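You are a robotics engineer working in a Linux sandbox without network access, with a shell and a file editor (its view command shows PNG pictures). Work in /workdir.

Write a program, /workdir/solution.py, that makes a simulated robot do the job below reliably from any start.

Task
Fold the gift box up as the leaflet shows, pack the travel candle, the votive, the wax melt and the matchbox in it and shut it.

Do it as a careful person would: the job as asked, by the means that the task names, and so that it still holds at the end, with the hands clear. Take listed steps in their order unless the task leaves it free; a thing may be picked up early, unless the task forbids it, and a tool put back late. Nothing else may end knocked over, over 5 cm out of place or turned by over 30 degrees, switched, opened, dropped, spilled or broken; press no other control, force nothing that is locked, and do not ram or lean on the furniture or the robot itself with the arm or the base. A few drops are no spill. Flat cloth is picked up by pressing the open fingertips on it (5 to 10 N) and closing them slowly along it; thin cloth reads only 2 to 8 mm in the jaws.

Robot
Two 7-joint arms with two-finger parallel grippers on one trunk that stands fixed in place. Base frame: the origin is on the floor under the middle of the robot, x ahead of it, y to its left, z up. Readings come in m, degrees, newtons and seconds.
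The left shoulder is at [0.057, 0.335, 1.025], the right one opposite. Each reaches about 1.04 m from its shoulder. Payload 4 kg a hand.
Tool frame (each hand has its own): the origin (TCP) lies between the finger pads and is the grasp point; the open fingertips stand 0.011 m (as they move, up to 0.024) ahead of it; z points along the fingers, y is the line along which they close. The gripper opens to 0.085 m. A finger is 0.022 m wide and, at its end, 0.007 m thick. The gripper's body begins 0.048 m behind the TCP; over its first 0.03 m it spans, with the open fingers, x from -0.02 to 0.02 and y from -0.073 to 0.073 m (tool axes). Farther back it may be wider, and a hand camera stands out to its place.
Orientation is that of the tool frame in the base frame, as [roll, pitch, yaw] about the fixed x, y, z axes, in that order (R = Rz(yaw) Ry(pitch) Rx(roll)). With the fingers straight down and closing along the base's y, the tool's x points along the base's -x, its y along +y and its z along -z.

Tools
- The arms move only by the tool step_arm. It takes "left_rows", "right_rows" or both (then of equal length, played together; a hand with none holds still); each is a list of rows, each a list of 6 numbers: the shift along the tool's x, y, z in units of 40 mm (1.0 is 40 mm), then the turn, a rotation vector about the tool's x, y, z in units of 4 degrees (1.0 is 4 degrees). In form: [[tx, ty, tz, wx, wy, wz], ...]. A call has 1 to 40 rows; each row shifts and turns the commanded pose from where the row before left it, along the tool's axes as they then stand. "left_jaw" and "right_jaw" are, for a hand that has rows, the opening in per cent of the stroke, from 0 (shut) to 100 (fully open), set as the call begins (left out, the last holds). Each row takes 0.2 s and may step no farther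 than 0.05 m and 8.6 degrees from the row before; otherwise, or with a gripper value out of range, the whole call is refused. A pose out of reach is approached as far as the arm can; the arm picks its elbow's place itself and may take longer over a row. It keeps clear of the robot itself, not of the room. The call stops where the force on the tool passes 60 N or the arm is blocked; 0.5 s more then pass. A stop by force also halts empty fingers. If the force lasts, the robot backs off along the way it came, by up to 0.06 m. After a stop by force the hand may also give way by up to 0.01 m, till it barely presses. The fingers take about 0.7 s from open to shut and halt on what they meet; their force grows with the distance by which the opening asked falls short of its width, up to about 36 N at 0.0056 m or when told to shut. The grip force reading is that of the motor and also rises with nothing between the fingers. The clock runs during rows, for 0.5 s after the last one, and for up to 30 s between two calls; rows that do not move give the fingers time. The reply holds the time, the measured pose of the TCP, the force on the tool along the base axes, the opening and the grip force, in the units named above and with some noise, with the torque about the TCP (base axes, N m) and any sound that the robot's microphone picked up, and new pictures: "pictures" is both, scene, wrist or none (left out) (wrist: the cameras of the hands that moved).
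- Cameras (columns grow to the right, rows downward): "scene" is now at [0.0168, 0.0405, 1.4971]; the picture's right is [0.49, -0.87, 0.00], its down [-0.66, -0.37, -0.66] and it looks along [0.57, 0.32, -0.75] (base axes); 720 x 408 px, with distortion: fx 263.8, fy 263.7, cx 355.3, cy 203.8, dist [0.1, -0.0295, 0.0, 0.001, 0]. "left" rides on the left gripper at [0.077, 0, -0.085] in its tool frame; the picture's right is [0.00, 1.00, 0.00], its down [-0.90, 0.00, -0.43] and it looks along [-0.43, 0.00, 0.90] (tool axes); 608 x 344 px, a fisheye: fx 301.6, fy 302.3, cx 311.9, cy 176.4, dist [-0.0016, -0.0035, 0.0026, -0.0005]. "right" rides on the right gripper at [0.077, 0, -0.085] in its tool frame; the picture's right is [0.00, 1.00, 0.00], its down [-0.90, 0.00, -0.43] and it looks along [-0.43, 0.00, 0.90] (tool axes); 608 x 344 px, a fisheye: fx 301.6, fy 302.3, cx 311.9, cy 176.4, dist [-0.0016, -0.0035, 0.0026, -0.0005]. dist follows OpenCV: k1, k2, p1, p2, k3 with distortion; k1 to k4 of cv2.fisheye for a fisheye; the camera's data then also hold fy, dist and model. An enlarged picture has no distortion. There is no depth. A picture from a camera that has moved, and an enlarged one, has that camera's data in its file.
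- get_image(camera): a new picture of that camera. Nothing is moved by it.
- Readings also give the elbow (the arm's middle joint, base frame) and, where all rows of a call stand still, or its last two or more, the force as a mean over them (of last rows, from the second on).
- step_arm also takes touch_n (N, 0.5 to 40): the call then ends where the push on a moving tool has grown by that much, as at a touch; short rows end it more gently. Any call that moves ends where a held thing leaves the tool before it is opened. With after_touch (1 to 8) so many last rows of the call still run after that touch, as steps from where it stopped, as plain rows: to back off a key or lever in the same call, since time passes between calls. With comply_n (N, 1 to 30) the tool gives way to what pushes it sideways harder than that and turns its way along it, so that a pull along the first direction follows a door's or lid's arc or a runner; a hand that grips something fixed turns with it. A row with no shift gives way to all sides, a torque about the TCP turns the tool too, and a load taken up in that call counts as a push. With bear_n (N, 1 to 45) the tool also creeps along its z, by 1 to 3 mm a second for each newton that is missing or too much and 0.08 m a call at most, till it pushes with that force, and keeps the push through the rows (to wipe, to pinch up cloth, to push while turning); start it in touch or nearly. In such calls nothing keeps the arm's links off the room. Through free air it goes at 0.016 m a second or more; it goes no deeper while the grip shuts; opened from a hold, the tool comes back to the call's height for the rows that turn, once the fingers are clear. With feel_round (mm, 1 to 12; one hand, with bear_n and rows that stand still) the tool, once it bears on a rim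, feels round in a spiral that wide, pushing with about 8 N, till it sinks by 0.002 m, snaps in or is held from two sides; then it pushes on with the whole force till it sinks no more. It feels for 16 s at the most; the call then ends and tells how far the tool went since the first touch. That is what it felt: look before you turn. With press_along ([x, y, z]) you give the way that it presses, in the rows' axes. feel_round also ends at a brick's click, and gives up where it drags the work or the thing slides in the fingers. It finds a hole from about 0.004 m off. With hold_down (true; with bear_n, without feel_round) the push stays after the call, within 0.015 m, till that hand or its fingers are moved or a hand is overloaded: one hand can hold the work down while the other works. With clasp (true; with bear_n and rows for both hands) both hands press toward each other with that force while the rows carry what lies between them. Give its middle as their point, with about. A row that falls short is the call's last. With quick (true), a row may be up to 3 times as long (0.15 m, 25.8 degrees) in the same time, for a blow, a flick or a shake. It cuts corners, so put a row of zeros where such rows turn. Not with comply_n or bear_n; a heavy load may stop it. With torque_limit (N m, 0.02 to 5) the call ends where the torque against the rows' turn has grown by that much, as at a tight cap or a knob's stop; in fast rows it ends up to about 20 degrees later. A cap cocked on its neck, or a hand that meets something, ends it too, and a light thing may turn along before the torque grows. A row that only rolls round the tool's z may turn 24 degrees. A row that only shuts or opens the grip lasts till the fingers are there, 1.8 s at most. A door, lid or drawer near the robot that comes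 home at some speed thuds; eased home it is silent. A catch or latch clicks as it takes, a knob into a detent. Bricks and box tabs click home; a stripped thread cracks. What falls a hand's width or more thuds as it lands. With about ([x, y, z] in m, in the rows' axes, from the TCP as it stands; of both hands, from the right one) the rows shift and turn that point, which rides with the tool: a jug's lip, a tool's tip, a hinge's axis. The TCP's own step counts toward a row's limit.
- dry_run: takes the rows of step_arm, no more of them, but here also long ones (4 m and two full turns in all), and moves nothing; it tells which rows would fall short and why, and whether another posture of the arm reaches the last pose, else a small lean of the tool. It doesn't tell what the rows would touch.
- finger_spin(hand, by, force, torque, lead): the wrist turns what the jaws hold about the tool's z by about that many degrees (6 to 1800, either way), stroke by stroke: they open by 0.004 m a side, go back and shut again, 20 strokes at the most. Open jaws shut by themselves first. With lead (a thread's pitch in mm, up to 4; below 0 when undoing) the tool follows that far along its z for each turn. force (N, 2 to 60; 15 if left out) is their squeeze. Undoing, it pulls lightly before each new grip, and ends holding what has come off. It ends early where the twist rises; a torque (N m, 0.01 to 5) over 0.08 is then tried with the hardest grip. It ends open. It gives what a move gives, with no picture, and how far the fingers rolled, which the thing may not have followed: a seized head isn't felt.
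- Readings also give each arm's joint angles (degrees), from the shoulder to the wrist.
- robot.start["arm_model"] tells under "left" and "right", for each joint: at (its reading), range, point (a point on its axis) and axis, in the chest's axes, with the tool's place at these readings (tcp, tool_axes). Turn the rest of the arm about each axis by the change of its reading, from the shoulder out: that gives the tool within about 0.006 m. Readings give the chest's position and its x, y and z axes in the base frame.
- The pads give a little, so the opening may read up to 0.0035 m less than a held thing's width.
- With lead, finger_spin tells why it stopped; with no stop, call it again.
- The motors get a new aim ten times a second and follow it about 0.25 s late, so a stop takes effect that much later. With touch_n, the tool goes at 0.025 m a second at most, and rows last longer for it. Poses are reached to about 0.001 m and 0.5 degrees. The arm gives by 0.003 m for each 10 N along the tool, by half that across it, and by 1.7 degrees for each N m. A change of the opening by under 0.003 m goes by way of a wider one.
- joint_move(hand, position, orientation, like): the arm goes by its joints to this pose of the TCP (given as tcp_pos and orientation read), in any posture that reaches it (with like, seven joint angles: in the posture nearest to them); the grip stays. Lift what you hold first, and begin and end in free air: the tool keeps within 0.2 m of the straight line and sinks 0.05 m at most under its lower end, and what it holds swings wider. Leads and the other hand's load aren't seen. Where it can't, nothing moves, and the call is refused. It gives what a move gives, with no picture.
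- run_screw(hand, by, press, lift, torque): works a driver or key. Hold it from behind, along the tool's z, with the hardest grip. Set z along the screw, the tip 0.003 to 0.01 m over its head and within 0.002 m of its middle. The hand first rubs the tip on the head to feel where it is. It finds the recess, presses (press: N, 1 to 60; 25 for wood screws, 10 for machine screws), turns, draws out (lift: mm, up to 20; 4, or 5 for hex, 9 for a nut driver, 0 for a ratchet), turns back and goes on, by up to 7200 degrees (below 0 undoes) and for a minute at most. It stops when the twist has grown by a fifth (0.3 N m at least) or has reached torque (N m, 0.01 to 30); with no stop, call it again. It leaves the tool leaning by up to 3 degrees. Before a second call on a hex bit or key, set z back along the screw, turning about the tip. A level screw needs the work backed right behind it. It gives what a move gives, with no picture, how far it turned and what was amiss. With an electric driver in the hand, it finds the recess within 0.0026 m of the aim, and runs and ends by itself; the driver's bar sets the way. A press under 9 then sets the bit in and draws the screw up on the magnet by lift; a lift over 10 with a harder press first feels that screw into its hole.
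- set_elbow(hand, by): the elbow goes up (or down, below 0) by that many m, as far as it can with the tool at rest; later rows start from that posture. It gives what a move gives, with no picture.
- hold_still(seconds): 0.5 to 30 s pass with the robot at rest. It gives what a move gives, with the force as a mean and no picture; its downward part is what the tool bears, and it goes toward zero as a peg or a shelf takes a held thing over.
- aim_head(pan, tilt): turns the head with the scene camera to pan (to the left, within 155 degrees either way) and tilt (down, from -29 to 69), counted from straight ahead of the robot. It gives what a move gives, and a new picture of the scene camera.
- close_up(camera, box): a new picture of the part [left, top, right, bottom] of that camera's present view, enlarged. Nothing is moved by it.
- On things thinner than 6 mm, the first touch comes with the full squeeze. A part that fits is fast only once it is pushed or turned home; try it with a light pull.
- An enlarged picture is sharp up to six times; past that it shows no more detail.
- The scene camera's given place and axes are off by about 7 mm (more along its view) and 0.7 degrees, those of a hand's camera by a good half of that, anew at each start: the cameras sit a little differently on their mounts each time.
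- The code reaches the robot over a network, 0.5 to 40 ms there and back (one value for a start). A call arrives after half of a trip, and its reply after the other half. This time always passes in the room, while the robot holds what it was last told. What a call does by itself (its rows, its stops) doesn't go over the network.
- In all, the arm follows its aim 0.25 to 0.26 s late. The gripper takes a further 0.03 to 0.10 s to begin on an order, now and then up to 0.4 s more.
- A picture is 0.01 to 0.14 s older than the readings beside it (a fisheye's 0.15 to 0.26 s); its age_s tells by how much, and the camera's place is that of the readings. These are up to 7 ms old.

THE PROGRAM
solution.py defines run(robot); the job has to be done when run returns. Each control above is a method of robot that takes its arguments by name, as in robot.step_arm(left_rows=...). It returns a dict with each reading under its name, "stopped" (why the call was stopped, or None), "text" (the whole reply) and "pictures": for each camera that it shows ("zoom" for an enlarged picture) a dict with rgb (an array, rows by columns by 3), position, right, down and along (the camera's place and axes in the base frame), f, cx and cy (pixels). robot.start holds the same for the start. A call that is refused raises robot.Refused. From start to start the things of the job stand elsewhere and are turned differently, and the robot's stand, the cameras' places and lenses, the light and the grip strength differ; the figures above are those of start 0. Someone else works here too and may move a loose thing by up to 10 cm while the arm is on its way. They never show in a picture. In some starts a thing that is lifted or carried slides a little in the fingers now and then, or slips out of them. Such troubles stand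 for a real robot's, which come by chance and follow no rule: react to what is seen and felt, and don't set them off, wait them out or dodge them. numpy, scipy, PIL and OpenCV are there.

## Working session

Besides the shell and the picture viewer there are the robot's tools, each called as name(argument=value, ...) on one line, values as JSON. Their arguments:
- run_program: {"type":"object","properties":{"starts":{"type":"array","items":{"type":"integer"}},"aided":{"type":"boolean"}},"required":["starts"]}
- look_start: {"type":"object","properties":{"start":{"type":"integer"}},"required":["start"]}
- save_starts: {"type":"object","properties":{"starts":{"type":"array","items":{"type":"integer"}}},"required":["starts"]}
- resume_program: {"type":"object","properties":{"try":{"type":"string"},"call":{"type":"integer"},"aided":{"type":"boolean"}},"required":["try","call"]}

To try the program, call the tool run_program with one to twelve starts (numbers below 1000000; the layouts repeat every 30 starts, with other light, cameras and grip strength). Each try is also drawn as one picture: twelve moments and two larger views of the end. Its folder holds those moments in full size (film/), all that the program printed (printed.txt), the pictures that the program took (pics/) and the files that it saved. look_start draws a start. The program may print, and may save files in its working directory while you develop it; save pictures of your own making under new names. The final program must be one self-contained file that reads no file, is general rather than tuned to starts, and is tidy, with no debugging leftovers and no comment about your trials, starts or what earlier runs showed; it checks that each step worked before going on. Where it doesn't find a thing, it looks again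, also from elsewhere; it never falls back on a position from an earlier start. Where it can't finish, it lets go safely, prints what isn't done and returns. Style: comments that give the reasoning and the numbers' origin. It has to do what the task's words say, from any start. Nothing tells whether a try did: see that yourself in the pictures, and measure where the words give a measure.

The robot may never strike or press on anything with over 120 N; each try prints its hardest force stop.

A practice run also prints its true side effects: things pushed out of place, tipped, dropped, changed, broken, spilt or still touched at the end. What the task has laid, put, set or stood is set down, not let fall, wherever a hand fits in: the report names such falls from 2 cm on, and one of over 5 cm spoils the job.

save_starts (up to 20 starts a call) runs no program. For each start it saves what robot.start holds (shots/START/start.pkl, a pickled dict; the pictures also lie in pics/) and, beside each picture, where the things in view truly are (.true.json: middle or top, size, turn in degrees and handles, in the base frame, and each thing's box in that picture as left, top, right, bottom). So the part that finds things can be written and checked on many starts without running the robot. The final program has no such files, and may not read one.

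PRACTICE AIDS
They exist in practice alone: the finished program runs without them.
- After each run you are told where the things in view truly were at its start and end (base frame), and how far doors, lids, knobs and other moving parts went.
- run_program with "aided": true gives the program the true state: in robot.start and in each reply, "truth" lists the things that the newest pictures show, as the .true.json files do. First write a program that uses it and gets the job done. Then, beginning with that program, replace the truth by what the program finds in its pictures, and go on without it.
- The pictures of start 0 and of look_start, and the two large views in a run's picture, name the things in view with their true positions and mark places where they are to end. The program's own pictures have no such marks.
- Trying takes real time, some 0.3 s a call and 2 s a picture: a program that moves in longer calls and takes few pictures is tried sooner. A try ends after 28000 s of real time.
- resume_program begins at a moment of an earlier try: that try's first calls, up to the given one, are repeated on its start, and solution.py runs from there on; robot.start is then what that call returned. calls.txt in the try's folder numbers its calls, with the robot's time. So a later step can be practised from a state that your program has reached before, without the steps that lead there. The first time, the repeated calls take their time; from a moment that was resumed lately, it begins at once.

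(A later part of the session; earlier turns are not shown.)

run_program(starts=[98,100,101,103,104,106,107,112,113,116,117,119], aided=true)

```text
start 98: the program ran to its end; ended at 846 s after 510 calls; force stops 0; side effects: none; picture: runs/076_start98/film.png
truly, at the start (base frame, m): gift box middle [0.602, 0.063, 0.741], turned -62.0 degrees; travel candle middle [0.369, 0.142, 0.753], turned 65.0 degrees; gift box inside top [0.603, 0.064, 0.743], turned -62.0 degrees; votive middle [0.942, -0.032, 0.754], turned 175.0 degrees; wax melt middle [0.515, 0.331, 0.749], turned 13.0 degrees; matchbox middle [0.754, -0.129, 0.748], turned -66.0 degrees; gift box right front ear middle [0.571, -0.054, 0.741], turned to 0.0 degrees (shut 90.0, open 0.0); gift box inner wall middle [0.493, 0.005, 0.741], turned to 0.0 degrees (shut 90.0, open 0.0); gift box wall top middle [0.511, 0.015, 0.741], turned to 0.0 degrees (shut 90.0, open 0.0); gift box front wall middle [0.529, 0.025, 0.741], turned to -0.0 degrees (shut 90.0, open 0.0); gift box right side middle [0.643, -0.016, 0.741], turned to 0.0 degrees (shut 90.0, open 0.0); gift box left side middle [0.56, 0.142, 0.741], turned to 0.0 degrees (shut 90.0, open 0.0); gift box left front ear middle [0.487, 0.103, 0.741], turned to 0.0 degrees (shut 90.0, open 0.0); gift box left back ear middle [0.631, 0.179, 0.741], turned to 0.0 degrees (shut 90.0, open 0.0); gift box right back ear middle [0.715, 0.022, 0.741], turned to 0.0 degrees (shut 90.0, open 0.0); gift box back wall middle [0.674, 0.101, 0.741], turned to -0.0 degrees (shut 90.0, open 0.0)
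truly, at the end (base frame, m): gift box middle [0.514, 0.202, 0.741], turned -163.0 degrees; gift box inside top [0.514, 0.2, 0.743], turned -163.0 degrees; gift box wall top middle [0.496, 0.26, 0.777], turned to 89.9 degrees (shut 90.0, open 0.0); gift box lid middle [0.516, 0.195, 0.775], turned to 94.7 degrees (shut 90.0, open 0.0); gift box front wall middle [0.495, 0.263, 0.759], turned to 89.1 degrees (shut 90.0, open 0.0); gift box lid flap middle [0.499, 0.252, 0.76], turned to 84.5 degrees (shut 90.0, open 0.0); gift box inner wall middle [0.497, 0.256, 0.759], turned to 88.9 degrees (shut 90.0, open 0.0); gift box left front ear middle [0.545, 0.274, 0.759], turned to 89.4 degrees (shut 90.0, open 0.0); gift box back wall middle [0.532, 0.139, 0.759], turned to 86.9 degrees (shut 90.0, open 0.0); gift box left lid wing middle [0.579, 0.216, 0.762], turned to 92.0 degrees (shut 90.0, open 0.0); gift box right lid wing middle [0.452, 0.178, 0.762], turned to 92.7 degrees (shut 90.0, open 0.0); gift box left side middle [0.583, 0.222, 0.759], turned to 89.1 degrees (shut 90.0, open 0.0); gift box right side middle [0.445, 0.181, 0.759], turned to 89.3 degrees (shut 90.0, open 0.0); leaflet middle [0.891, 0.336, 0.873], turned -44.0 degrees
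truly, parts that move: gift box right front ear turns from 90 (shut) to 0 (open) degrees: 0 at the start, -78.4 to 172.1 on the way, 89.4 at the end; gift box inner wall turns from 90 (shut) to 0 (open) degrees: 0 at the start, 0 to 120.3 on the way, 88.9 at the end; gift box wall top turns from 90 (shut) to 0 (open) degrees: 0 at the start, 0 to 92.6 on the way, 89.9 at the end; gift box front wall turns from 90 (shut) to 0 (open) degrees: -0 at the start, -0.2 to 90.7 on the way, 89.1 at the end; gift box right side turns from 90 (shut) to 0 (open) degrees: 0 at the start, 0 to 161 on the way, 89.3 at the end; gift box left side turns from 90 (shut) to 0 (open) degrees: 0 at the start, 0 to 161.6 on the way, 89.1 at the end; gift box left front ear turns from 90 (shut) to 0 (open) degrees: 0 at the start, -78.8 to 172 on the way, 89.4 at the end; gift box left back ear turns from 90 (shut) to 0 (open) degrees: 0 at the start, -78.9 to 172.1 on the way, 89.1 at the end

start 100: the program ran to its end; ended at 911 s after 543 calls; force stops 0; side effects: none; picture: runs/076_start100/film.png
truly, at the start (base frame, m): gift box middle [0.659, -0.017, 0.741], turned -8.0 degrees; travel candle middle [0.471, 0.237, 0.753], turned 42.0 degrees; gift box inside top [0.659, -0.016, 0.743], turned -8.0 degrees; votive middle [0.889, -0.081, 0.754], turned 114.0 degrees; wax melt middle [0.493, 0.082, 0.749], turned -157.0 degrees; matchbox middle [0.942, 0.008, 0.748], turned -63.0 degrees; gift box left lid wing middle [0.602, 0.153, 0.741], turned to 0.0 degrees (shut 90.0, open 0.0); gift box left back ear middle [0.582, 0.075, 0.741], turned to 0.0 degrees (shut 90.0, open 0.0); gift box lid flap middle [0.691, 0.211, 0.741], turned to 0.0 degrees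 (shut 90.0, open 0.0); gift box lid middle [0.681, 0.139, 0.741], turned to -0.0 degrees (shut 90.0, open 0.0); gift box back wall middle [0.67, 0.064, 0.741], turned to -0.0 degrees (shut 90.0, open 0.0); gift box left side middle [0.571, -0.005, 0.741], turned to 0.0 degrees (shut 90.0, open 0.0); gift box left front ear middle [0.559, -0.086, 0.741], turned to 0.0 degrees (shut 90.0, open 0.0); gift box right lid wing middle [0.76, 0.131, 0.741], turned to 0.0 degrees (shut 90.0, open 0.0); gift box inner wall middle [0.642, -0.14, 0.741], turned to 0.0 degrees (shut 90.0, open 0.0); gift box right back ear middle [0.758, 0.05, 0.741], turned to 0.0 degrees (shut 90.0, open 0.0)
truly, at the end (base frame, m): gift box middle [0.524, 0.178, 0.741], turned -165.0 degrees; gift box inside top [0.525, 0.176, 0.743], turned -165.0 degrees; gift box wall top middle [0.508, 0.237, 0.777], turned to 89.8 degrees (shut 90.0, open 0.0); gift box lid middle [0.526, 0.172, 0.775], turned to 93.5 degrees (shut 90.0, open 0.0); gift box front wall middle [0.508, 0.24, 0.759], turned to 89.1 degrees (shut 90.0, open 0.0); gift box inner wall middle [0.509, 0.233, 0.759], turned to 89.0 degrees (shut 90.0, open 0.0); gift box lid flap middle [0.51, 0.229, 0.759], turned to 86.1 degrees (shut 90.0, open 0.0); gift box left front ear middle [0.557, 0.25, 0.759], turned to 89.4 degrees (shut 90.0, open 0.0); gift box back wall middle [0.541, 0.115, 0.759], turned to 88.4 degrees (shut 90.0, open 0.0); gift box right lid wing middle [0.461, 0.157, 0.762], turned to 92.7 degrees (shut 90.0, open 0.0); gift box left lid wing middle [0.59, 0.191, 0.762], turned to 91.7 degrees (shut 90.0, open 0.0); gift box right side middle [0.455, 0.159, 0.759], turned to 89.1 degrees (shut 90.0, open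 0.0); gift box left side middle [0.594, 0.196, 0.759], turned to 89.1 degrees (shut 90.0, open 0.0); leaflet middle [0.974, 0.257, 0.873], turned -49.0 degrees
truly, parts that move: gift box left lid wing turns from 90 (shut) to 0 (open) degrees: 0 at the start, 0 to 172 on the way, 91.7 at the end; gift box left back ear turns from 90 (shut) to 0 (open) degrees: 0 at the start, -78.9 to 172 on the way, 89.9 at the end; gift box lid flap turns from 90 (shut) to 0 (open) degrees: 0 at the start, 0 to 120 on the way, 86.1 at the end; gift box lid turns from 90 (shut) to 0 (open) degrees: -0 at the start, -0.1 to 93.5 on the way, 93.5 at the end; gift box back wall turns from 90 (shut) to 0 (open) degrees: -0 at the start, -0.1 to 91 on the way, 88.4 at the end; gift box left side turns from 90 (shut) to 0 (open) degrees: 0 at the start, 0 to 161.6 on the way, 89.1 at the end; gift box left front ear turns from 90 (shut) to 0 (open) degrees: 0 at the start, -78.8 to 172 on the way, 89.4 at the end; gift box right lid wing turns from 90 (shut) to 0 (open) degrees: 0 at the start, 0 to 172 on the way, 92.7 at the end

start 101: the program ran to its end; ended at 865 s after 518 calls; force stops 0; side effects: none; picture: runs/076_start101/film.png
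truly, at the start (base frame, m): gift box middle [0.418, -0.035, 0.741], turned -117.0 degrees; travel candle middle [0.533, 0.304, 0.753], turned 35.0 degrees; gift box inside top [0.419, -0.036, 0.743], turned -117.0 degrees; votive middle [0.565, -0.352, 0.754], turned -117.0 degrees; wax melt middle [0.525, 0.109, 0.749], turned -104.0 degrees; matchbox middle [0.354, -0.227, 0.748], turned 78.0 degrees; heart note shelf middle [0.478, -0.443, 0.748], turned 0.0 degrees; gift box right lid wing middle [0.524, -0.18, 0.741], turned to 0.0 degrees (shut 90.0, open 0.0); gift box left side middle [0.459, 0.044, 0.741], turned to 0.0 degrees (shut 90.0, open 0.0); gift box right back ear middle [0.449, -0.151, 0.741], turned to 0.0 degrees (shut 90.0, open 0.0); gift box lid flap middle [0.622, -0.141, 0.741], turned to 0.0 degrees (shut 90.0, open 0.0); gift box left front ear middle [0.386, 0.081, 0.741], turned to 0.0 degrees (shut 90.0, open 0.0); base note shelf middle [0.478, -0.519, 0.748], turned 0.0 degrees; gift box left back ear middle [0.53, 0.006, 0.741], turned to 0.0 degrees (shut 90.0, open 0.0); gift box lid middle [0.558, -0.108, 0.741], turned to -0.0 degrees (shut 90.0, open 0.0); gift box back wall middle [0.49, -0.073, 0.741], turned to -0.0 degrees (shut 90.0, open 0.0)
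truly, at the end (base frame, m): gift box middle [0.448, -0.032, 0.741], turned -16.0 degrees; gift box inside top [0.449, -0.03, 0.743], turned -16.0 degrees; gift box wall top middle [0.432, -0.09, 0.776], turned to 91.6 degrees (shut 90.0, open 0.0); gift box lid middle [0.45, -0.025, 0.775], turned to 94.8 degrees (shut 90.0, open 0.0); gift box lid flap middle [0.434, -0.082, 0.761], turned to 84.2 degrees (shut 90.0, open 0.0); gift box front wall middle [0.431, -0.094, 0.759], turned to 89.1 degrees (shut 90.0, open 0.0); gift box inner wall middle [0.433, -0.087, 0.759], turned to 87.2 degrees (shut 90.0, open 0.0); gift box back wall middle [0.466, 0.031, 0.759], turned to 86.3 degrees (shut 90.0, open 0.0); gift box left lid wing middle [0.386, -0.008, 0.763], turned to 91.9 degrees (shut 90.0, open 0.0); gift box right lid wing middle [0.514, -0.045, 0.763], turned to 91.7 degrees (shut 90.0, open 0.0); gift box right front ear middle [0.48, -0.104, 0.759], turned to 89.4 degrees (shut 90.0, open 0.0); gift box left side middle [0.379, -0.012, 0.759], turned to 89.1 degrees (shut 90.0, open 0.0); gift box right side middle [0.517, -0.051, 0.759], turned to 89.1 degrees (shut 90.0, open 0.0); leaflet middle [0.794, -0.01, 0.873], turned -86.0 degrees; heart note shelf middle [0.478, -0.443, 0.748], turned 0.0 degrees; base note shelf middle [0.478, -0.519, 0.748], turned 0.0 degrees
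truly, parts that move: gift box right lid wing turns from 90 (shut) to 0 (open) degrees: 0 at the start, 0 to 172 on the way, 91.7 at the end; gift box left side turns from 90 (shut) to 0 (open) degrees: 0 at the start, 0 to 161.7 on the way, 89.1 at the end; gift box right back ear turns from 90 (shut) to 0 (open) degrees: 0 at the start, -78.8 to 172 on the way, 89.8 at the end; gift box lid flap turns from 90 (shut) to 0 (open) degrees: 0 at the start, 0 to 117.3 on the way, 84.2 at the end; gift box left front ear turns from 90 (shut) to 0 (open) degrees: 0 at the start, -78.8 to 172 on the way, 89.4 at the end; gift box left back ear turns from 90 (shut) to 0 (open) degrees: 0 at the start, -78.9 to 172 on the way, 90.1 at the end; gift box lid turns from 90 (shut) to 0 (open) degrees: -0 at the start, -0 to 94.8 on the way, 94.8 at the end; gift box back wall turns from 90 (shut) to 0 (open) degrees: -0 at the start, -0.2 to 90.9 on the way, 86.3 at the end

start 103: the program ran to its end; ended at 943 s after 551 calls; force stops 0; side effects: none; picture: runs/076_start103/film.png
truly, at the start (base frame, m): gift box middle [0.61, 0.173, 0.741], turned -41.0 degrees; travel candle middle [0.38, 0.292, 0.753], turned 160.0 degrees; gift box inside top [0.611, 0.174, 0.743], turned -41.0 degrees; votive middle [0.796, 0.004, 0.754], turned -162.0 degrees; wax melt middle [0.442, 0.231, 0.749], turned -64.0 degrees; matchbox middle [0.839, 0.127, 0.748], turned 110.0 degrees; gift box inner wall middle [0.529, 0.08, 0.741], turned to 0.0 degrees (shut 90.0, open 0.0); leaflet middle [0.779, 0.472, 0.873], turned -36.0 degrees; gift box wall top middle [0.542, 0.096, 0.741], turned to 0.0 degrees (shut 90.0, open 0.0); gift box front wall middle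 [0.556, 0.111, 0.741], turned to -0.0 degrees (shut 90.0, open 0.0); gift box right front ear middle [0.623, 0.053, 0.741], turned to 0.0 degrees (shut 90.0, open 0.0); gift box left front ear middle [0.489, 0.17, 0.741], turned to 0.0 degrees (shut 90.0, open 0.0); gift box left lid wing middle [0.656, 0.346, 0.741], turned to 0.0 degrees (shut 90.0, open 0.0); gift box left back ear middle [0.597, 0.292, 0.741], turned to 0.0 degrees (shut 90.0, open 0.0); gift box right side middle [0.677, 0.114, 0.741], turned to 0.0 degrees (shut 90.0, open 0.0); gift box lid flap middle [0.762, 0.346, 0.741], turned to 0.0 degrees (shut 90.0, open 0.0)
truly, at the end (base frame, m): gift box middle [0.558, 0.227, 0.741], turned -166.0 degrees; gift box inside top [0.559, 0.225, 0.743], turned -166.0 degrees; gift box wall top middle [0.544, 0.286, 0.777], turned to 89.3 degrees (shut 90.0, open 0.0); gift box lid middle [0.56, 0.221, 0.775], turned to 94.1 degrees (shut 90.0, open 0.0); gift box front wall middle [0.543, 0.289, 0.759], turned to 89.1 degrees (shut 90.0, open 0.0); gift box inner wall middle [0.545, 0.283, 0.759], turned to 89.6 degrees (shut 90.0, open 0.0); gift box lid flap middle [0.546, 0.279, 0.76], turned to 85.3 degrees (shut 90.0, open 0.0); gift box left front ear middle [0.593, 0.298, 0.759], turned to 89.4 degrees (shut 90.0, open 0.0); gift box back wall middle [0.574, 0.164, 0.759], turned to 87.7 degrees (shut 90.0, open 0.0); gift box left lid wing middle [0.624, 0.239, 0.762], turned to 91.8 degrees (shut 90.0, open 0.0); gift box right lid wing middle [0.495, 0.207, 0.762], turned to 93.0 degrees (shut 90.0, open 0.0); gift box left side middle [0.628, 0.244, 0.759], turned to 89.2 degrees (shut 90.0, open 0.0); gift box right side middle [0.489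, 0.21, 0.759], turned to 89.1 degrees (shut 90.0, open 0.0); leaflet middle [0.78, 0.472, 0.873], turned -36.0 degrees
truly, parts that move: gift box inner wall turns from 90 (shut) to 0 (open) degrees: 0 at the start, 0 to 120.9 on the way, 89.6 at the end; gift box wall top turns from 90 (shut) to 0 (open) degrees: 0 at the start, 0 to 92 on the way, 89.3 at the end; gift box front wall turns from 90 (shut) to 0 (open) degrees: -0 at the start, -0 to 90.8 on the way, 89.1 at the end; gift box right front ear turns from 90 (shut) to 0 (open) degrees: 0 at the start, -78.8 to 172 on the way, 89.4 at the end; gift box left front ear turns from 90 (shut) to 0 (open) degrees: 0 at the start, -78.9 to 172 on the way, 89.4 at the end; gift box left lid wing turns from 90 (shut) to 0 (open) degrees: 0 at the start, 0 to 172 on the way, 91.8 at the end; gift box left back ear turns from 90 (shut) to 0 (open) degrees: 0 at the start, -78.9 to 172.1 on the way, 90.6 at the end; gift box right side turns from 90 (shut) to 0 (open) degrees: 0 at the start, 0 to 161.4 on the way, 89.1 at the end

start 104: the program ran to its end; ended at 877 s after 543 calls; force stops 0; side effects: none; picture: runs/076_start104/film.png
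truly, at the start (base frame, m): gift box middle [0.588, -0.02, 0.741], turned -30.0 degrees; travel candle middle [0.457, 0.084, 0.753], turned 18.0 degrees; gift box inside top [0.589, -0.018, 0.743], turned -30.0 degrees; votive middle [0.724, -0.155, 0.754], turned 119.0 degrees; wax melt middle [0.505, 0.18, 0.749], turned -128.0 degrees; matchbox middle [0.874, -0.099, 0.748], turned -166.0 degrees; gift box left lid wing middle [0.599, 0.159, 0.741], turned to 0.0 degrees (shut 90.0, open 0.0); gift box left back ear middle [0.551, 0.094, 0.741], turned to 0.0 degrees (shut 90.0, open 0.0); gift box left side middle [0.511, 0.024, 0.741], turned to 0.0 degrees (shut 90.0, open 0.0); gift box lid middle [0.667, 0.118, 0.741], turned to -0.0 degrees (shut 90.0, open 0.0); gift box inner wall middle [0.527, -0.127, 0.741], turned to 0.0 degrees (shut 90.0, open 0.0); gift box back wall middle [0.629, 0.051, 0.741], turned to -0.0 degrees (shut 90.0, open 0.0); gift box wall top middle [0.537, -0.109, 0.741], turned to 0.0 degrees (shut 90.0, open 0.0); gift box lid flap middle [0.702, 0.18, 0.741], turned to 0.0 degrees (shut 90.0, open 0.0); gift box front wall middle [0.548, -0.091, 0.741], turned to -0.0 degrees (shut 90.0, open 0.0); gift box right front ear middle [0.625, -0.135, 0.741], turned to 0.0 degrees (shut 90.0, open 0.0)
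truly, at the end (base frame, m): gift box middle [0.506, 0.151, 0.741], turned -165.0 degrees; gift box inside top [0.506, 0.15, 0.743], turned -165.0 degrees; gift box wall top middle [0.491, 0.211, 0.776], turned to 91.3 degrees (shut 90.0, open 0.0); gift box lid middle [0.508, 0.145, 0.775], turned to 93.8 degrees (shut 90.0, open 0.0); gift box front wall middle [0.49, 0.214, 0.759], turned to 89.1 degrees (shut 90.0, open 0.0); gift box lid flap middle [0.493, 0.203, 0.76], turned to 85.6 degrees (shut 90.0, open 0.0); gift box left front ear middle [0.539, 0.223, 0.759], turned to 89.4 degrees (shut 90.0, open 0.0); gift box inner wall middle [0.492, 0.207, 0.759], turned to 87.6 degrees (shut 90.0, open 0.0); gift box back wall middle [0.522, 0.089, 0.759], turned to 87.6 degrees (shut 90.0, open 0.0); gift box left lid wing middle [0.571, 0.164, 0.762], turned to 92.4 degrees (shut 90.0, open 0.0); gift box right lid wing middle [0.443, 0.13, 0.762], turned to 92.2 degrees (shut 90.0, open 0.0); gift box left side middle [0.575, 0.169, 0.759], turned to 89.1 degrees (shut 90.0, open 0.0); gift box right side middle [0.436, 0.133, 0.759], turned to 89.1 degrees (shut 90.0, open 0.0); leaflet middle [0.911, 0.208, 0.873], turned -47.0 degrees
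truly, parts that move: gift box left lid wing turns from 90 (shut) to 0 (open) degrees: 0 at the start, 0 to 172 on the way, 92.4 at the end; gift box left back ear turns from 90 (shut) to 0 (open) degrees: 0 at the start, -78.9 to 172 on the way, 90.7 at the end; gift box left side turns from 90 (shut) to 0 (open) degrees: 0 at the start, 0 to 161.7 on the way, 89.1 at the end; gift box lid turns from 90 (shut) to 0 (open) degrees: -0 at the start, -0 to 93.8 on the way, 93.8 at the end; gift box inner wall turns from 90 (shut) to 0 (open) degrees: 0 at the start, 0 to 108.8 on the way, 87.6 at the end; gift box back wall turns from 90 (shut) to 0 (open) degrees: -0 at the start, -0.1 to 90.9 on the way, 87.6 at the end; gift box wall top turns from 90 (shut) to 0 (open) degrees: 0 at the start, 0 to 97.1 on the way, 91.3 at the end; gift box lid flap turns from 90 (shut) to 0 (open) degrees: 0 at the start, 0 to 121.8 on the way, 85.6 at the end

start 106: the program ran to its end; ended at 964 s after 562 calls; force stops 0; side effects: none; picture: runs/076_start106/film.png
truly, at the start (base frame, m): gift box middle [0.456, -0.418, 0.741], turned 96.0 degrees; travel candle middle [0.476, -0.083, 0.753], turned -140.0 degrees; gift box inside top [0.454, -0.418, 0.743], turned 96.0 degrees; votive middle [0.431, -0.674, 0.754], turned -178.0 degrees; wax melt middle [0.511, -0.243, 0.749], turned 7.0 degrees; matchbox middle [0.509, -0.615, 0.748], turned 134.0 degrees; gift box left side middle [0.465, -0.506, 0.741], turned to 0.0 degrees (shut 90.0, open 0.0); gift box left back ear middle [0.385, -0.515, 0.741], turned to 0.0 degrees (shut 90.0, open 0.0); gift box left front ear middle [0.547, -0.497, 0.741], turned to 0.0 degrees (shut 90.0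, open 0.0); gift box left lid wing middle [0.305, -0.514, 0.741], turned to 0.0 degrees (shut 90.0, open 0.0); heart note shelf middle [0.478, -0.793, 0.748], turned 0.0 degrees; gift box back wall middle [0.374, -0.427, 0.741], turned to -0.0 degrees (shut 90.0, open 0.0); gift box front wall middle [0.537, -0.409, 0.741], turned to -0.0 degrees (shut 90.0, open 0.0); gift box wall top middle [0.558, -0.407, 0.741], turned to -0.0 degrees (shut 90.0, open 0.0); gift box lid middle [0.298, -0.435, 0.741], turned to -0.0 degrees (shut 90.0, open 0.0); gift box inner wall middle [0.578, -0.404, 0.741], turned to -0.0 degrees (shut 90.0, open 0.0)
truly, at the end (base frame, m): gift box middle [0.43, -0.067, 0.741], turned -165.0 degrees; gift box inside top [0.43, -0.069, 0.743], turned -165.0 degrees; gift box wall top middle [0.414, -0.008, 0.777], turned to 89.8 degrees (shut 90.0, open 0.0); gift box lid middle [0.432, -0.073, 0.775], turned to 93.3 degrees (shut 90.0, open 0.0); gift box lid flap middle [0.416, -0.016, 0.761], turned to 86.1 degrees (shut 90.0, open 0.0); gift box front wall middle [0.413, -0.005, 0.759], turned to 89.1 degrees (shut 90.0, open 0.0); gift box inner wall middle [0.415, -0.012, 0.759], turned to 89.1 degrees (shut 90.0, open 0.0); gift box right front ear middle [0.365, -0.022, 0.759], turned to 89.4 degrees (shut 90.0, open 0.0); gift box back wall middle [0.447, -0.13, 0.759], turned to 87.7 degrees (shut 90.0, open 0.0); gift box right lid wing middle [0.367, -0.089, 0.763], turned to 91.9 degrees (shut 90.0, open 0.0); gift box left lid wing middle [0.495, -0.054, 0.763], turned to 91.8 degrees (shut 90.0, open 0.0); gift box left front ear middle [0.463, 0.005, 0.759], turned to 89.4 degrees (shut 90.0, open 0.0); gift box left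 back ear middle [0.496, -0.112, 0.759], turned to 90.9 degrees (shut 90.0, open 0.0); gift box right side middle [0.361, -0.086, 0.759], turned to 88.9 degrees (shut 90.0, open 0.0); gift box left side middle [0.499, -0.048, 0.759], turned to 89.0 degrees (shut 90.0, open 0.0)
truly, parts that move: gift box left side turns from 90 (shut) to 0 (open) degrees: 0 at the start, 0 to 161.7 on the way, 89 at the end; gift box left back ear turns from 90 (shut) to 0 (open) degrees: 0 at the start, -78.9 to 172 on the way, 90.9 at the end; gift box left front ear turns from 90 (shut) to 0 (open) degrees: 0 at the start, -78.9 to 172 on the way, 89.4 at the end; gift box left lid wing turns from 90 (shut) to 0 (open) degrees: 0 at the start, 0 to 172 on the way, 91.8 at the end; gift box back wall turns from 90 (shut) to 0 (open) degrees: -0 at the start, -0 to 91.3 on the way, 87.7 at the end; gift box front wall turns from 90 (shut) to 0 (open) degrees: -0 at the start, -0.1 to 90.7 on the way, 89.1 at the end; gift box wall top turns from 90 (shut) to 0 (open) degrees: -0 at the start, -0 to 92.2 on the way, 89.8 at the end; gift box lid turns from 90 (shut) to 0 (open) degrees: -0 at the start, -0.1 to 93.3 on the way, 93.3 at the end

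start 107: the program ran to its end; ended at 839 s after 511 calls; force stops 0; side effects: none; picture: runs/076_start107/film.png
truly, at the start (base frame, m): gift box middle [0.409, 0.017, 0.741], turned -69.0 degrees; travel candle middle [0.409, 0.199, 0.753], turned -79.0 degrees; gift box inside top [0.411, 0.018, 0.743], turned -69.0 degrees; votive middle [0.297, -0.184, 0.754], turned 134.0 degrees; wax melt middle [0.322, 0.184, 0.749], turned 105.0 degrees; matchbox middle [0.447, -0.235, 0.748], turned -9.0 degrees; gift box left lid wing middle [0.53, 0.15, 0.741], turned to 0.0 degrees (shut 90.0, open 0.0); gift box left back ear middle [0.453, 0.129, 0.741], turned to 0.0 degrees (shut 90.0, open 0.0); gift box lid middle [0.557, 0.074, 0.741], turned to -0.0 degrees (shut 90.0, open 0.0); gift box back wall middle [0.485, 0.047, 0.741], turned to -0.0 degrees (shut 90.0, open 0.0); gift box lid flap middle [0.624, 0.1, 0.741], turned to 0.0 degrees (shut 90.0, open 0.0); gift box left side middle [0.377, 0.1, 0.741], turned to 0.0 degrees (shut 90.0, open 0.0); heart note shelf middle [0.428, -0.393, 0.748], turned 0.0 degrees; gift box right side middle [0.441, -0.066, 0.741], turned to 0.0 degrees (shut 90.0, open 0.0); gift box right front ear middle [0.365, -0.095, 0.741], turned to 0.0 degrees (shut 90.0, open 0.0); gift box right back ear middle [0.517, -0.036, 0.741], turned to 0.0 degrees (shut 90.0, open 0.0)
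truly, at the end (base frame, m): gift box middle [0.48, -0.053, 0.741], turned 0.0 degrees; gift box inside top [0.48, -0.051, 0.743], turned 0.0 degrees; gift box lid middle [0.48, -0.045, 0.78], turned to 91.6 degrees (shut 90.0, open 0.0); gift box wall top middle [0.479, -0.114, 0.777], turned to 89.7 degrees (shut 90.0, open 0.0); gift box lid flap middle [0.479, -0.105, 0.77], turned to 85.9 degrees (shut 90.0, open 0.0); gift box front wall middle [0.479, -0.117, 0.759], turned to 89.1 degrees (shut 90.0, open 0.0); gift box inner wall middle [0.479, -0.11, 0.759], turned to 89.1 degrees (shut 90.0, open 0.0); gift box back wall middle [0.48, 0.013, 0.759], turned to 85.2 degrees (shut 90.0, open 0.0); gift box left lid wing middle [0.413, -0.048, 0.767], turned to 91.4 degrees (shut 90.0, open 0.0); gift box right lid wing middle [0.546, -0.048, 0.767], turned to 91.7 degrees (shut 90.0, open 0.0); gift box right front ear middle [0.53, -0.114, 0.759], turned to 89.4 degrees (shut 90.0, open 0.0); gift box right back ear middle [0.532, 0.008, 0.759], turned to 89.0 degrees (shut 90.0, open 0.0); gift box left side middle [0.408, -0.053, 0.759], turned to 88.9 degrees (shut 90.0, open 0.0); gift box right side middle [0.552, -0.053, 0.759], turned to 88.9 degrees (shut 90.0, open 0.0); heart note shelf middle [0.428, -0.393, 0.748], turned 0.0 degrees; leaflet middle [0.779, 0.082, 0.873], turned -89.0 degrees
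truly, parts that move: gift box left lid wing turns from 90 (shut) to 0 (open) degrees: 0 at the start, 0 to 172 on the way, 91.4 at the end; gift box left back ear turns from 90 (shut) to 0 (open) degrees: 0 at the start, -78.9 to 172 on the way, 89 at the end; gift box lid turns from 90 (shut) to 0 (open) degrees: -0 at the start, -0.1 to 91.6 on the way, 91.6 at the end; gift box back wall turns from 90 (shut) to 0 (open) degrees: -0 at the start, -0.1 to 91 on the way, 85.2 at the end; gift box lid flap turns from 90 (shut) to 0 (open) degrees: 0 at the start, 0 to 122.3 on the way, 85.9 at the end; gift box left side turns from 90 (shut) to 0 (open) degrees: 0 at the start, 0 to 161.8 on the way, 88.9 at the end; gift box right side turns from 90 (shut) to 0 (open) degrees: 0 at the start, 0 to 161.5 on the way, 88.9 at the end; gift box right front ear turns from 90 (shut) to 0 (open) degrees: 0 at the start, -78.9 to 172 on the way, 89.4 at the end

start 112: the program ran to its end; ended at 795 s after 493 calls; force stops 1, the hardest at 60 N; side effects: none; picture: runs/076_start112/film.png
truly, at the start (base frame, m): gift box middle [0.616, -0.135, 0.741], turned -19.0 degrees; travel candle middle [0.455, -0.039, 0.753], turned 155.0 degrees; gift box inside top [0.617, -0.134, 0.743], turned -19.0 degrees; votive middle [0.879, -0.185, 0.754], turned 146.0 degrees; wax melt middle [0.516, 0.137, 0.749], turned -83.0 degrees; matchbox middle [0.872, -0.321, 0.748], turned 5.0 degrees; gift box inner wall middle [0.577, -0.252, 0.741], turned to 0.0 degrees (shut 90.0, open 0.0); gift box wall top middle [0.583, -0.232, 0.741], turned to 0.0 degrees (shut 90.0, open 0.0); gift box left lid wing middle [0.592, 0.043, 0.741], turned to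 0.0 degrees (shut 90.0, open 0.0); gift box front wall middle [0.59, -0.213, 0.741], turned to -0.0 degrees (shut 90.0, open 0.0); gift box left front ear middle [0.506, -0.184, 0.741], turned to 0.0 degrees (shut 90.0, open 0.0); gift box right front ear middle [0.674, -0.241, 0.741], turned to 0.0 degrees (shut 90.0, open 0.0); gift box left back ear middle [0.558, -0.03, 0.741], turned to 0.0 degrees (shut 90.0, open 0.0); gift box lid flap middle [0.69, 0.083, 0.741], turned to 0.0 degrees (shut 90.0, open 0.0); gift box lid middle [0.667, 0.015, 0.741], turned to -0.0 degrees (shut 90.0, open 0.0); gift box back wall middle [0.642, -0.058, 0.741], turned to -0.0 degrees (shut 90.0, open 0.0)
truly, at the end (base frame, m): gift box middle [0.524, 0.052, 0.741], turned -164.0 degrees; travel candle middle [0.561, 0.031, 0.756], turned 124.0 degrees; gift box inside top [0.524, 0.05, 0.743], turned -164.0 degrees; votive middle [0.501, 0.012, 0.757], turned -138.0 degrees; wax melt middle [0.544, 0.083, 0.752], turned 41.0 degrees; matchbox middle [0.872, -0.321, 0.748], turned 5.0 degrees; gift box wall top middle [0.507, 0.11, 0.776], turned to 91.2 degrees (shut 90.0, open 0.0); gift box inner wall middle [0.508, 0.107, 0.759], turned to 87.7 degrees (shut 90.0, open 0.0); gift box left side middle [0.593, 0.071, 0.759], turned to 89.1 degrees (shut 90.0, open 0.0); gift box front wall middle [0.507, 0.114, 0.759], turned to 89.1 degrees (shut 90.0, open 0.0); gift box left lid wing middle [0.615, -0.028, 0.827], turned to 92.1 degrees (shut 90.0, open 0.0); gift box lid flap middle [0.558, -0.07, 0.885], turned to 58.6 degrees (shut 90.0, open 0.0); gift box lid middle [0.554, -0.057, 0.82], turned to 26.7 degrees (shut 90.0, open 0.0); gift box left back ear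 middle [0.59, 0.007, 0.759], turned to 90.8 degrees (shut 90.0, open 0.0); gift box right side middle [0.455, 0.032, 0.759], turned to 89.1 degrees (shut 90.0, open 0.0); gift box right lid wing middle [0.487, -0.064, 0.827], turned to 91.8 degrees (shut 90.0, open 0.0)
truly, parts that move: gift box inner wall turns from 90 (shut) to 0 (open) degrees: 0 at the start, 0 to 108.3 on the way, 87.7 at the end; gift box wall top turns from 90 (shut) to 0 (open) degrees: 0 at the start, 0 to 97.7 on the way, 91.2 at the end; gift box left lid wing turns from 90 (shut) to 0 (open) degrees: 0 at the start, 0 to 172 on the way, 92.1 at the end; gift box front wall turns from 90 (shut) to 0 (open) degrees: -0 at the start, -0.2 to 90.2 on the way, 89.1 at the end; gift box left front ear turns from 90 (shut) to 0 (open) degrees: 0 at the start, -78.9 to 172 on the way, 89.4 at the end; gift box right front ear turns from 90 (shut) to 0 (open) degrees: 0 at the start, -78.9 to 172 on the way, 89.4 at the end; gift box left back ear turns from 90 (shut) to 0 (open) degrees: 0 at the start, -78.9 to 172 on the way, 90.8 at the end; gift box lid flap turns from 90 (shut) to 0 (open) degrees: 0 at the start, 0 to 119.6 on the way, 58.6 at the end

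start 113: the program ran to its end; ended at 947 s after 554 calls; force stops 0; side effects: none; picture: runs/076_start113/film.png
truly, at the start (base frame, m): gift box middle [0.573, 0.002, 0.741], turned -54.0 degrees; travel candle middle [0.457, 0.193, 0.753], turned 63.0 degrees; gift box inside top [0.574, 0.003, 0.743], turned -54.0 degrees; votive middle [0.701, -0.122, 0.754], turned 137.0 degrees; wax melt middle [0.578, 0.262, 0.749], turned -172.0 degrees; matchbox middle [0.839, -0.133, 0.748], turned -150.0 degrees; gift box right front ear middle [0.559, -0.118, 0.741], turned to 0.0 degrees (shut 90.0, open 0.0); gift box inner wall middle [0.474, -0.071, 0.741], turned to -0.0 degrees (shut 90.0, open 0.0); gift box wall top middle [0.49, -0.059, 0.741], turned to -0.0 degrees (shut 90.0, open 0.0); gift box front wall middle [0.507, -0.046, 0.741], turned to -0.0 degrees (shut 90.0, open 0.0); gift box right side middle [0.626, -0.07, 0.741], turned to 0.0 degrees (shut 90.0, open 0.0); gift box left front ear middle [0.454, 0.025, 0.741], turned to 0.0 degrees (shut 90.0, open 0.0); gift box right back ear middle [0.691, -0.021, 0.741], turned to 0.0 degrees (shut 90.0, open 0.0); gift box left side middle [0.52, 0.074, 0.741], turned to 0.0 degrees (shut 90.0, open 0.0); gift box back wall middle [0.639, 0.051, 0.741], turned to -0.0 degrees (shut 90.0, open 0.0); gift box left back ear middle [0.585, 0.122, 0.741], turned to 0.0 degrees (shut 90.0, open 0.0)
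truly, at the end (base frame, m): gift box middle [0.519, 0.173, 0.741], turned -165.0 degrees; gift box inside top [0.519, 0.172, 0.743], turned -165.0 degrees; gift box wall top middle [0.503, 0.232, 0.777], turned to 88.3 degrees (shut 90.0, open 0.0); gift box lid middle [0.521, 0.167, 0.776], turned to 94.0 degrees (shut 90.0, open 0.0); gift box lid flap middle [0.505, 0.224, 0.762], turned to 85.1 degrees (shut 90.0, open 0.0); gift box front wall middle [0.502, 0.236, 0.759], turned to 89.1 degrees (shut 90.0, open 0.0); gift box inner wall middle [0.504, 0.229, 0.759], turned to 90.5 degrees (shut 90.0, open 0.0); gift box left front ear middle [0.551, 0.246, 0.759], turned to 89.4 degrees (shut 90.0, open 0.0); gift box back wall middle [0.536, 0.111, 0.759], turned to 86.8 degrees (shut 90.0, open 0.0); gift box left lid wing middle [0.584, 0.187, 0.763], turned to 92.2 degrees (shut 90.0, open 0.0); gift box right lid wing middle [0.456, 0.151, 0.763], turned to 91.4 degrees (shut 90.0, open 0.0); gift box left side middle [0.588, 0.192, 0.759], turned to 88.8 degrees (shut 90.0, open 0.0); gift box right side middle [0.45, 0.154, 0.759], turned to 89.2 degrees (shut 90.0, open 0.0); leaflet middle [0.873, 0.304, 0.873], turned -47.0 degrees
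truly, parts that move: gift box right front ear turns from 90 (shut) to 0 (open) degrees: 0 at the start, -78.9 to 172 on the way, 89.4 at the end; gift box inner wall turns from 90 (shut) to 0 (open) degrees: -0 at the start, -0 to 120.7 on the way, 90.5 at the end; gift box wall top turns from 90 (shut) to 0 (open) degrees: -0 at the start, -0 to 91 on the way, 88.3 at the end; gift box front wall turns from 90 (shut) to 0 (open) degrees: -0 at the start, -0.2 to 90.7 on the way, 89.1 at the end; gift box right side turns from 90 (shut) to 0 (open) degrees: 0 at the start, 0 to 161.3 on the way, 89.2 at the end; gift box left front ear turns from 90 (shut) to 0 (open) degrees: 0 at the start, -78.9 to 172 on the way, 89.4 at the end; gift box right back ear turns from 90 (shut) to 0 (open) degrees: 0 at the start, -78.9 to 172 on the way, 91.6 at the end; gift box left side turns from 90 (shut) to 0 (open) degrees: 0 at the start, 0 to 161.7 on the way, 88.8 at the end

start 116: the program ran to its end; ended at 852 s after 508 calls; force stops 0; side effects: none; picture: runs/076_start116/film.png
truly, at the start (base frame, m): gift box middle [0.375, -0.012, 0.741], turned -99.0 degrees; travel candle middle [0.308, 0.265, 0.753], turned 127.0 degrees; gift box inside top [0.377, -0.012, 0.743], turned -99.0 degrees; votive middle [0.597, -0.191, 0.754], turned 64.0 degrees; wax melt middle [0.476, 0.244, 0.749], turned 118.0 degrees; matchbox middle [0.36, -0.221, 0.748], turned 154.0 degrees; gift box right lid wing middle [0.522, -0.115, 0.741], turned to 0.0 degrees (shut 90.0, open 0.0); gift box right back ear middle [0.442, -0.112, 0.741], turned to 0.0 degrees (shut 90.0, open 0.0); gift box lid middle [0.532, -0.035, 0.741], turned to -0.0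 degrees (shut 90.0, open 0.0); gift box right side middle [0.362, -0.1, 0.741], turned to 0.0 degrees (shut 90.0, open 0.0); gift box back wall middle [0.456, -0.024, 0.741], turned to -0.0 degrees (shut 90.0, open 0.0); gift box lid flap middle [0.603, -0.046, 0.741], turned to 0.0 degrees (shut 90.0, open 0.0); heart note shelf middle [0.478, -0.443, 0.748], turned 0.0 degrees; gift box right front ear middle [0.281, -0.087, 0.741], turned to 0.0 degrees (shut 90.0, open 0.0); gift box left lid wing middle [0.546, 0.043, 0.741], turned to 0.0 degrees (shut 90.0, open 0.0); gift box left back ear middle [0.469, 0.064, 0.741], turned to 0.0 degrees (shut 90.0, open 0.0)
truly, at the end (base frame, m): gift box middle [0.446, 0.054, 0.741], turned -164.0 degrees; gift box inside top [0.447, 0.052, 0.743], turned -164.0 degrees; gift box lid middle [0.448, 0.048, 0.776], turned to 92.2 degrees (shut 90.0, open 0.0); gift box wall top middle [0.43, 0.113, 0.777], turned to 89.4 degrees (shut 90.0, open 0.0); gift box left front ear middle [0.479, 0.126, 0.759], turned to 89.4 degrees (shut 90.0, open 0.0); gift box lid flap middle [0.432, 0.105, 0.762], turned to 87.5 degrees (shut 90.0, open 0.0); gift box front wall middle [0.429, 0.116, 0.759], turned to 89.1 degrees (shut 90.0, open 0.0); gift box inner wall middle [0.431, 0.109, 0.759], turned to 89.5 degrees (shut 90.0, open 0.0); gift box back wall middle [0.463, -0.008, 0.759], turned to 88.5 degrees (shut 90.0, open 0.0); gift box left lid wing middle [0.511, 0.068, 0.763], turned to 91.8 degrees (shut 90.0, open 0.0); gift box right lid wing middle [0.383, 0.033, 0.763], turned to 92.0 degrees (shut 90.0, open 0.0); gift box left side middle [0.515, 0.073, 0.759], turned to 88.8 degrees (shut 90.0, open 0.0);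 gift box right side middle [0.377, 0.035, 0.759], turned to 88.8 degrees (shut 90.0, open 0.0); leaflet middle [0.8, 0.013, 0.873], turned -81.0 degrees
truly, parts that move: gift box right lid wing turns from 90 (shut) to 0 (open) degrees: 0 at the start, 0 to 172 on the way, 92 at the end; gift box right back ear turns from 90 (shut) to 0 (open) degrees: 0 at the start, -78.9 to 172.1 on the way, 90 at the end; gift box lid turns from 90 (shut) to 0 (open) degrees: -0 at the start, -0.1 to 92.2 on the way, 92.2 at the end; gift box right side turns from 90 (shut) to 0 (open) degrees: 0 at the start, 0 to 162 on the way, 88.8 at the end; gift box back wall turns from 90 (shut) to 0 (open) degrees: -0 at the start, -0.1 to 90.9 on the way, 88.5 at the end; gift box lid flap turns from 90 (shut) to 0 (open) degrees: 0 at the start, 0 to 123.8 on the way, 87.5 at the end; gift box right front ear turns from 90 (shut) to 0 (open) degrees: 0 at the start, -78.9 to 172.1 on the way, 89.4 at the end; gift box left lid wing turns from 90 (shut) to 0 (open) degrees: 0 at the start, 0 to 172 on the way, 91.8 at the end

start 117: the program ran to its end; ended at 444 s after 249 calls; force stops 0; side effects: gift on the floor; picture: runs/076_start117/film.png
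truly, at the start (base frame, m): gift box middle [0.46, -0.288, 0.741], turned -98.0 degrees; travel candle middle [0.495, -0.128, 0.753], turned 59.0 degrees; gift box inside top [0.462, -0.288, 0.743], turned -98.0 degrees; votive middle [0.458, -0.564, 0.754], turned -138.0 degrees; wax melt middle [0.347, -0.124, 0.749], turned 96.0 degrees; matchbox middle [0.414, -0.64, 0.748], turned 140.0 degrees; gift box left front ear middle [0.392, -0.188, 0.741], turned to 0.0 degrees (shut 90.0, open 0.0); gift box right back ear middle [0.528, -0.387, 0.741], turned to 0.0 degrees (shut 90.0, open 0.0); gift box left side middle [0.473, -0.199, 0.741], turned to 0.0 degrees (shut 90.0, open 0.0); heart note shelf middle [0.478, -0.743, 0.748], turned 0.0 degrees; gift box right lid wing middle [0.608, -0.389, 0.741], turned to 0.0 degrees (shut 90.0, open 0.0); gift box right side middle [0.448, -0.376, 0.741], turned to 0.0 degrees (shut 90.0, open 0.0); gift box inner wall middle [0.338, -0.27, 0.741], turned to 0.0 degrees (shut 90.0, open 0.0); gift box wall top middle [0.359, -0.273, 0.741], turned to 0.0 degrees (shut 90.0, open 0.0); gift box front wall middle [0.379, -0.276, 0.741], turned to -0.0 degrees (shut 90.0, open 0.0); gift box left back ear middle [0.553, -0.211, 0.741], turned to 0.0 degrees (shut 90.0, open 0.0)
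truly, at the end (base frame, m): gift box middle [0.401, 0.776, 0.002], turned -179.0 degrees; travel candle middle [0.575, -0.039, 0.753], turned 60.0 degrees; gift box inside top [0.401, 0.774, 0.003], turned -179.0 degrees; votive middle [0.458, -0.564, 0.754], turned -138.0 degrees; wax melt middle [0.589, -0.133, 0.749], turned 98.0 degrees; matchbox middle [0.414, -0.64, 0.748], turned 140.0 degrees; heart note shelf middle [0.478, -0.743, 0.748], turned 0.0 degrees; base note shelf middle [0.478, -0.819, 0.748], turned 0.0 degrees; top note shelf middle [0.478, -0.895, 0.748], turned 0.0 degrees
truly, parts that move: gift box left front ear turns from 90 (shut) to 0 (open) degrees: 0 at the start, -78.9 to 172.1 on the way, 87.4 at the end; gift box right back ear turns from 90 (shut) to 0 (open) degrees: 0 at the start, -78.9 to 172.1 on the way, 90.6 at the end; gift box left side turns from 90 (shut) to 0 (open) degrees: 0 at the start, 0 to 161.4 on the way, 86.5 at the end; gift box right lid wing turns from 90 (shut) to 0 (open) degrees: 0 at the start, 0 to 0.1 on the way, 0.1 at the end; gift box right side turns from 90 (shut) to 0 (open) degrees: 0 at the start, 0 to 161.8 on the way, 86.5 at the end; gift box inner wall turns from 90 (shut) to 0 (open) degrees: 0 at the start, 0 to 120.5 on the way, 87.7 at the end; gift box wall top turns from 90 (shut) to 0 (open) degrees: 0 at the start, 0 to 67.2 on the way, 39 at the end; gift box front wall turns from 90 (shut) to 0 (open) degrees: -0 at the start, -0 to 90.7 on the way, 75.1 at the end

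start 119: the program ran to its end; ended at 855 s after 502 calls; force stops 0; side effects: none; picture: runs/076_start119/film.png
truly, at the start (base frame, m): gift box middle [0.44, -0.394, 0.741], turned -83.0 degrees; travel candle middle [0.447, -0.169, 0.753], turned -39.0 degrees; gift box inside top [0.442, -0.394, 0.743], turned -83.0 degrees; votive middle [0.534, -0.69, 0.754], turned 133.0 degrees; wax melt middle [0.319, -0.129, 0.749], turned 129.0 degrees; matchbox middle [0.393, -0.595, 0.748], turned -170.0 degrees; gift box right front ear middle [0.37, -0.493, 0.741], turned to 0.0 degrees (shut 90.0, open 0.0); gift box inner wall middle [0.318, -0.41, 0.741], turned to 0.0 degrees (shut 90.0, open 0.0); gift box wall top middle [0.338, -0.407, 0.741], turned to 0.0 degrees (shut 90.0, open 0.0); gift box front wall middle [0.359, -0.405, 0.741], turned to -0.0 degrees (shut 90.0, open 0.0); gift box right side middle [0.451, -0.483, 0.741], turned to 0.0 degrees (shut 90.0, open 0.0); gift box left front ear middle [0.348, -0.316, 0.741], turned to 0.0 degrees (shut 90.0, open 0.0); gift box left side middle [0.429, -0.306, 0.741], turned to 0.0 degrees (shut 90.0, open 0.0); gift box right back ear middle [0.531, -0.473, 0.741], turned to 0.0 degrees (shut 90.0, open 0.0); gift box back wall middle [0.521, -0.384, 0.741], turned to -0.0 degrees (shut 90.0, open 0.0); gift box left back ear middle [0.509, -0.296, 0.741], turned to 0.0 degrees (shut 90.0, open 0.0)
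truly, at the end (base frame, m): gift box middle [0.413, -0.075, 0.741], turned -164.0 degrees; gift box inside top [0.414, -0.077, 0.743], turned -164.0 degrees; gift box wall top middle [0.396, -0.016, 0.777], turned to 87.5 degrees (shut 90.0, open 0.0); gift box lid middle [0.415, -0.08, 0.775], turned to 92.1 degrees (shut 90.0, open 0.0); gift box lid flap middle [0.398, -0.023, 0.761], turned to 87.7 degrees (shut 90.0, open 0.0); gift box front wall middle [0.395, -0.013, 0.759], turned to 89.1 degrees (shut 90.0, open 0.0); gift box inner wall middle [0.397, -0.02, 0.76], turned to 91.4 degrees (shut 90.0, open 0.0); gift box left front ear middle [0.445, -0.002, 0.759], turned to 89.4 degrees (shut 90.0, open 0.0); gift box back wall middle [0.431, -0.137, 0.759], turned to 89.0 degrees (shut 90.0, open 0.0); gift box right lid wing middle [0.35, -0.097, 0.763], turned to 92.0 degrees (shut 90.0, open 0.0); gift box left lid wing middle [0.478, -0.06, 0.763], turned to 92.3 degrees (shut 90.0, open 0.0); gift box left back ear middle [0.479, -0.118, 0.759], turned to 91.8 degrees (shut 90.0, open 0.0); gift box right side middle [0.344, -0.095, 0.759], turned to 88.8 degrees (shut 90.0, open 0.0); gift box left side middle [0.482, -0.055, 0.759], turned to 89.1 degrees (shut 90.0, open 0.0)
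truly, parts that move: gift box right front ear turns from 90 (shut) to 0 (open) degrees: 0 at the start, -78.9 to 172 on the way, 89.4 at the end; gift box inner wall turns from 90 (shut) to 0 (open) degrees: 0 at the start, 0 to 108.8 on the way, 91.4 at the end; gift box wall top turns from 90 (shut) to 0 (open) degrees: 0 at the start, 0 to 97.6 on the way, 87.5 at the end; gift box front wall turns from 90 (shut) to 0 (open) degrees: -0 at the start, -0.3 to 90.7 on the way, 89.1 at the end; gift box right side turns from 90 (shut) to 0 (open) degrees: 0 at the start, 0 to 161.7 on the way, 88.8 at the end; gift box left front ear turns from 90 (shut) to 0 (open) degrees: 0 at the start, -78.8 to 172 on the way, 89.4 at the end; gift box left side turns from 90 (shut) to 0 (open) degrees: 0 at the start, 0 to 161.5 on the way, 89.1 at the end; gift box right back ear turns from 90 (shut) to 0 (open) degrees: 0 at the start, -78.9 to 172.1 on the way, 89.3 at the end
```

```bash
cd /workdir && ./O 98 100 101 103 104 106 107 112 113 116 117 119
```

```text
076_start98 0:44 1:26 2:36 3:33 4:48 5:109s 6:85 7:54 8:27 9:75s 10:37 11:35 12:43 13:31 14:65*FF 15:22 16:34 17:38 DONE
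076_start100 0:46 1:24 2:41 3:126s 4:52 5:41 6:92 7:100s 8:31 9:37 10:32 11:54s 12:51 13:21 14:47* 15:20 16:56* 17:37 DONE
076_start101 0:49 1:26 2:58 3:53 4:46 5:47 6:135s 7:84 8:26 9:36 10:41 11:47 12:48 13:40 14:35 15:32 16:19 17:39 DONE
076_start103 0:48 1:28 2:42 3:61 4:45 5:98s 6:90F 7:142sF 8:34 9:39 10:34 11:55s 12:37 13:40* 14:45* 15:22 16:45* 17:35 DONE
076_start104 0:52 1:24 2:38 3:54 4:42 5:126s 6:78 7:55 8:25 9:36 10:31 11:68s 12:51 13:30 14:25 15:31 16:59* 17:49 DONE
076_start106 0:47 1:28 2:37 3:149s? 4:64 5:41 6:87 7:110s 8:35 9:38 10:46 11:61 12:41 13:31 14:28 15:23 16:32 17:63s DONE
076_start107 0:50 1:30 2:42 3:64 4:40 5:51 6:147s 7:54 8:26 9:48 10:40 11:47 12:53 13:29 14:21 15:34 16:22 17:38 DONE
076_start112 0:43 1:25 2:38 3:69!! 4:58 5:71 6:153s 7:52 8:29 9:34 10:37 11:35 12:51 13:21 14:48* 15:30 16:0 ["FAILED Failed('could not move the matchbox aside') set_aside:1834 < pack:1903 < pack_next:2147 < attempt:2204 < run:2331"]
076_start113 0:49 1:49 2:36 3:34 4:47 5:120s 6:83 7:52 8:43 9:41 10:34 11:80s 12:52 13:32 14:25 15:36 16:94**FF? 17:36 DONE
076_start116 0:52 1:28 2:37 3:35 4:47 5:57 6:168s? 7:53 8:29 9:36 10:42 11:37 12:56 13:32 14:24 15:33 16:46 17:37 DONE
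076_start117 0:48 1:26 2:35 3:58 4:131s 5:41 6:105 ["FAILED Failed('lost sight of the box') sure_look:1664 < fold_next:2194 < attempt:2204 < run:2331"]
076_start119 0:44 1:26 2:39 3:129s 4:41 5:43 6:84 7:109s 8:29 9:35 10:33 11:32 12:42 13:33 14:29 15:26 16:41 17:37 DONE
```

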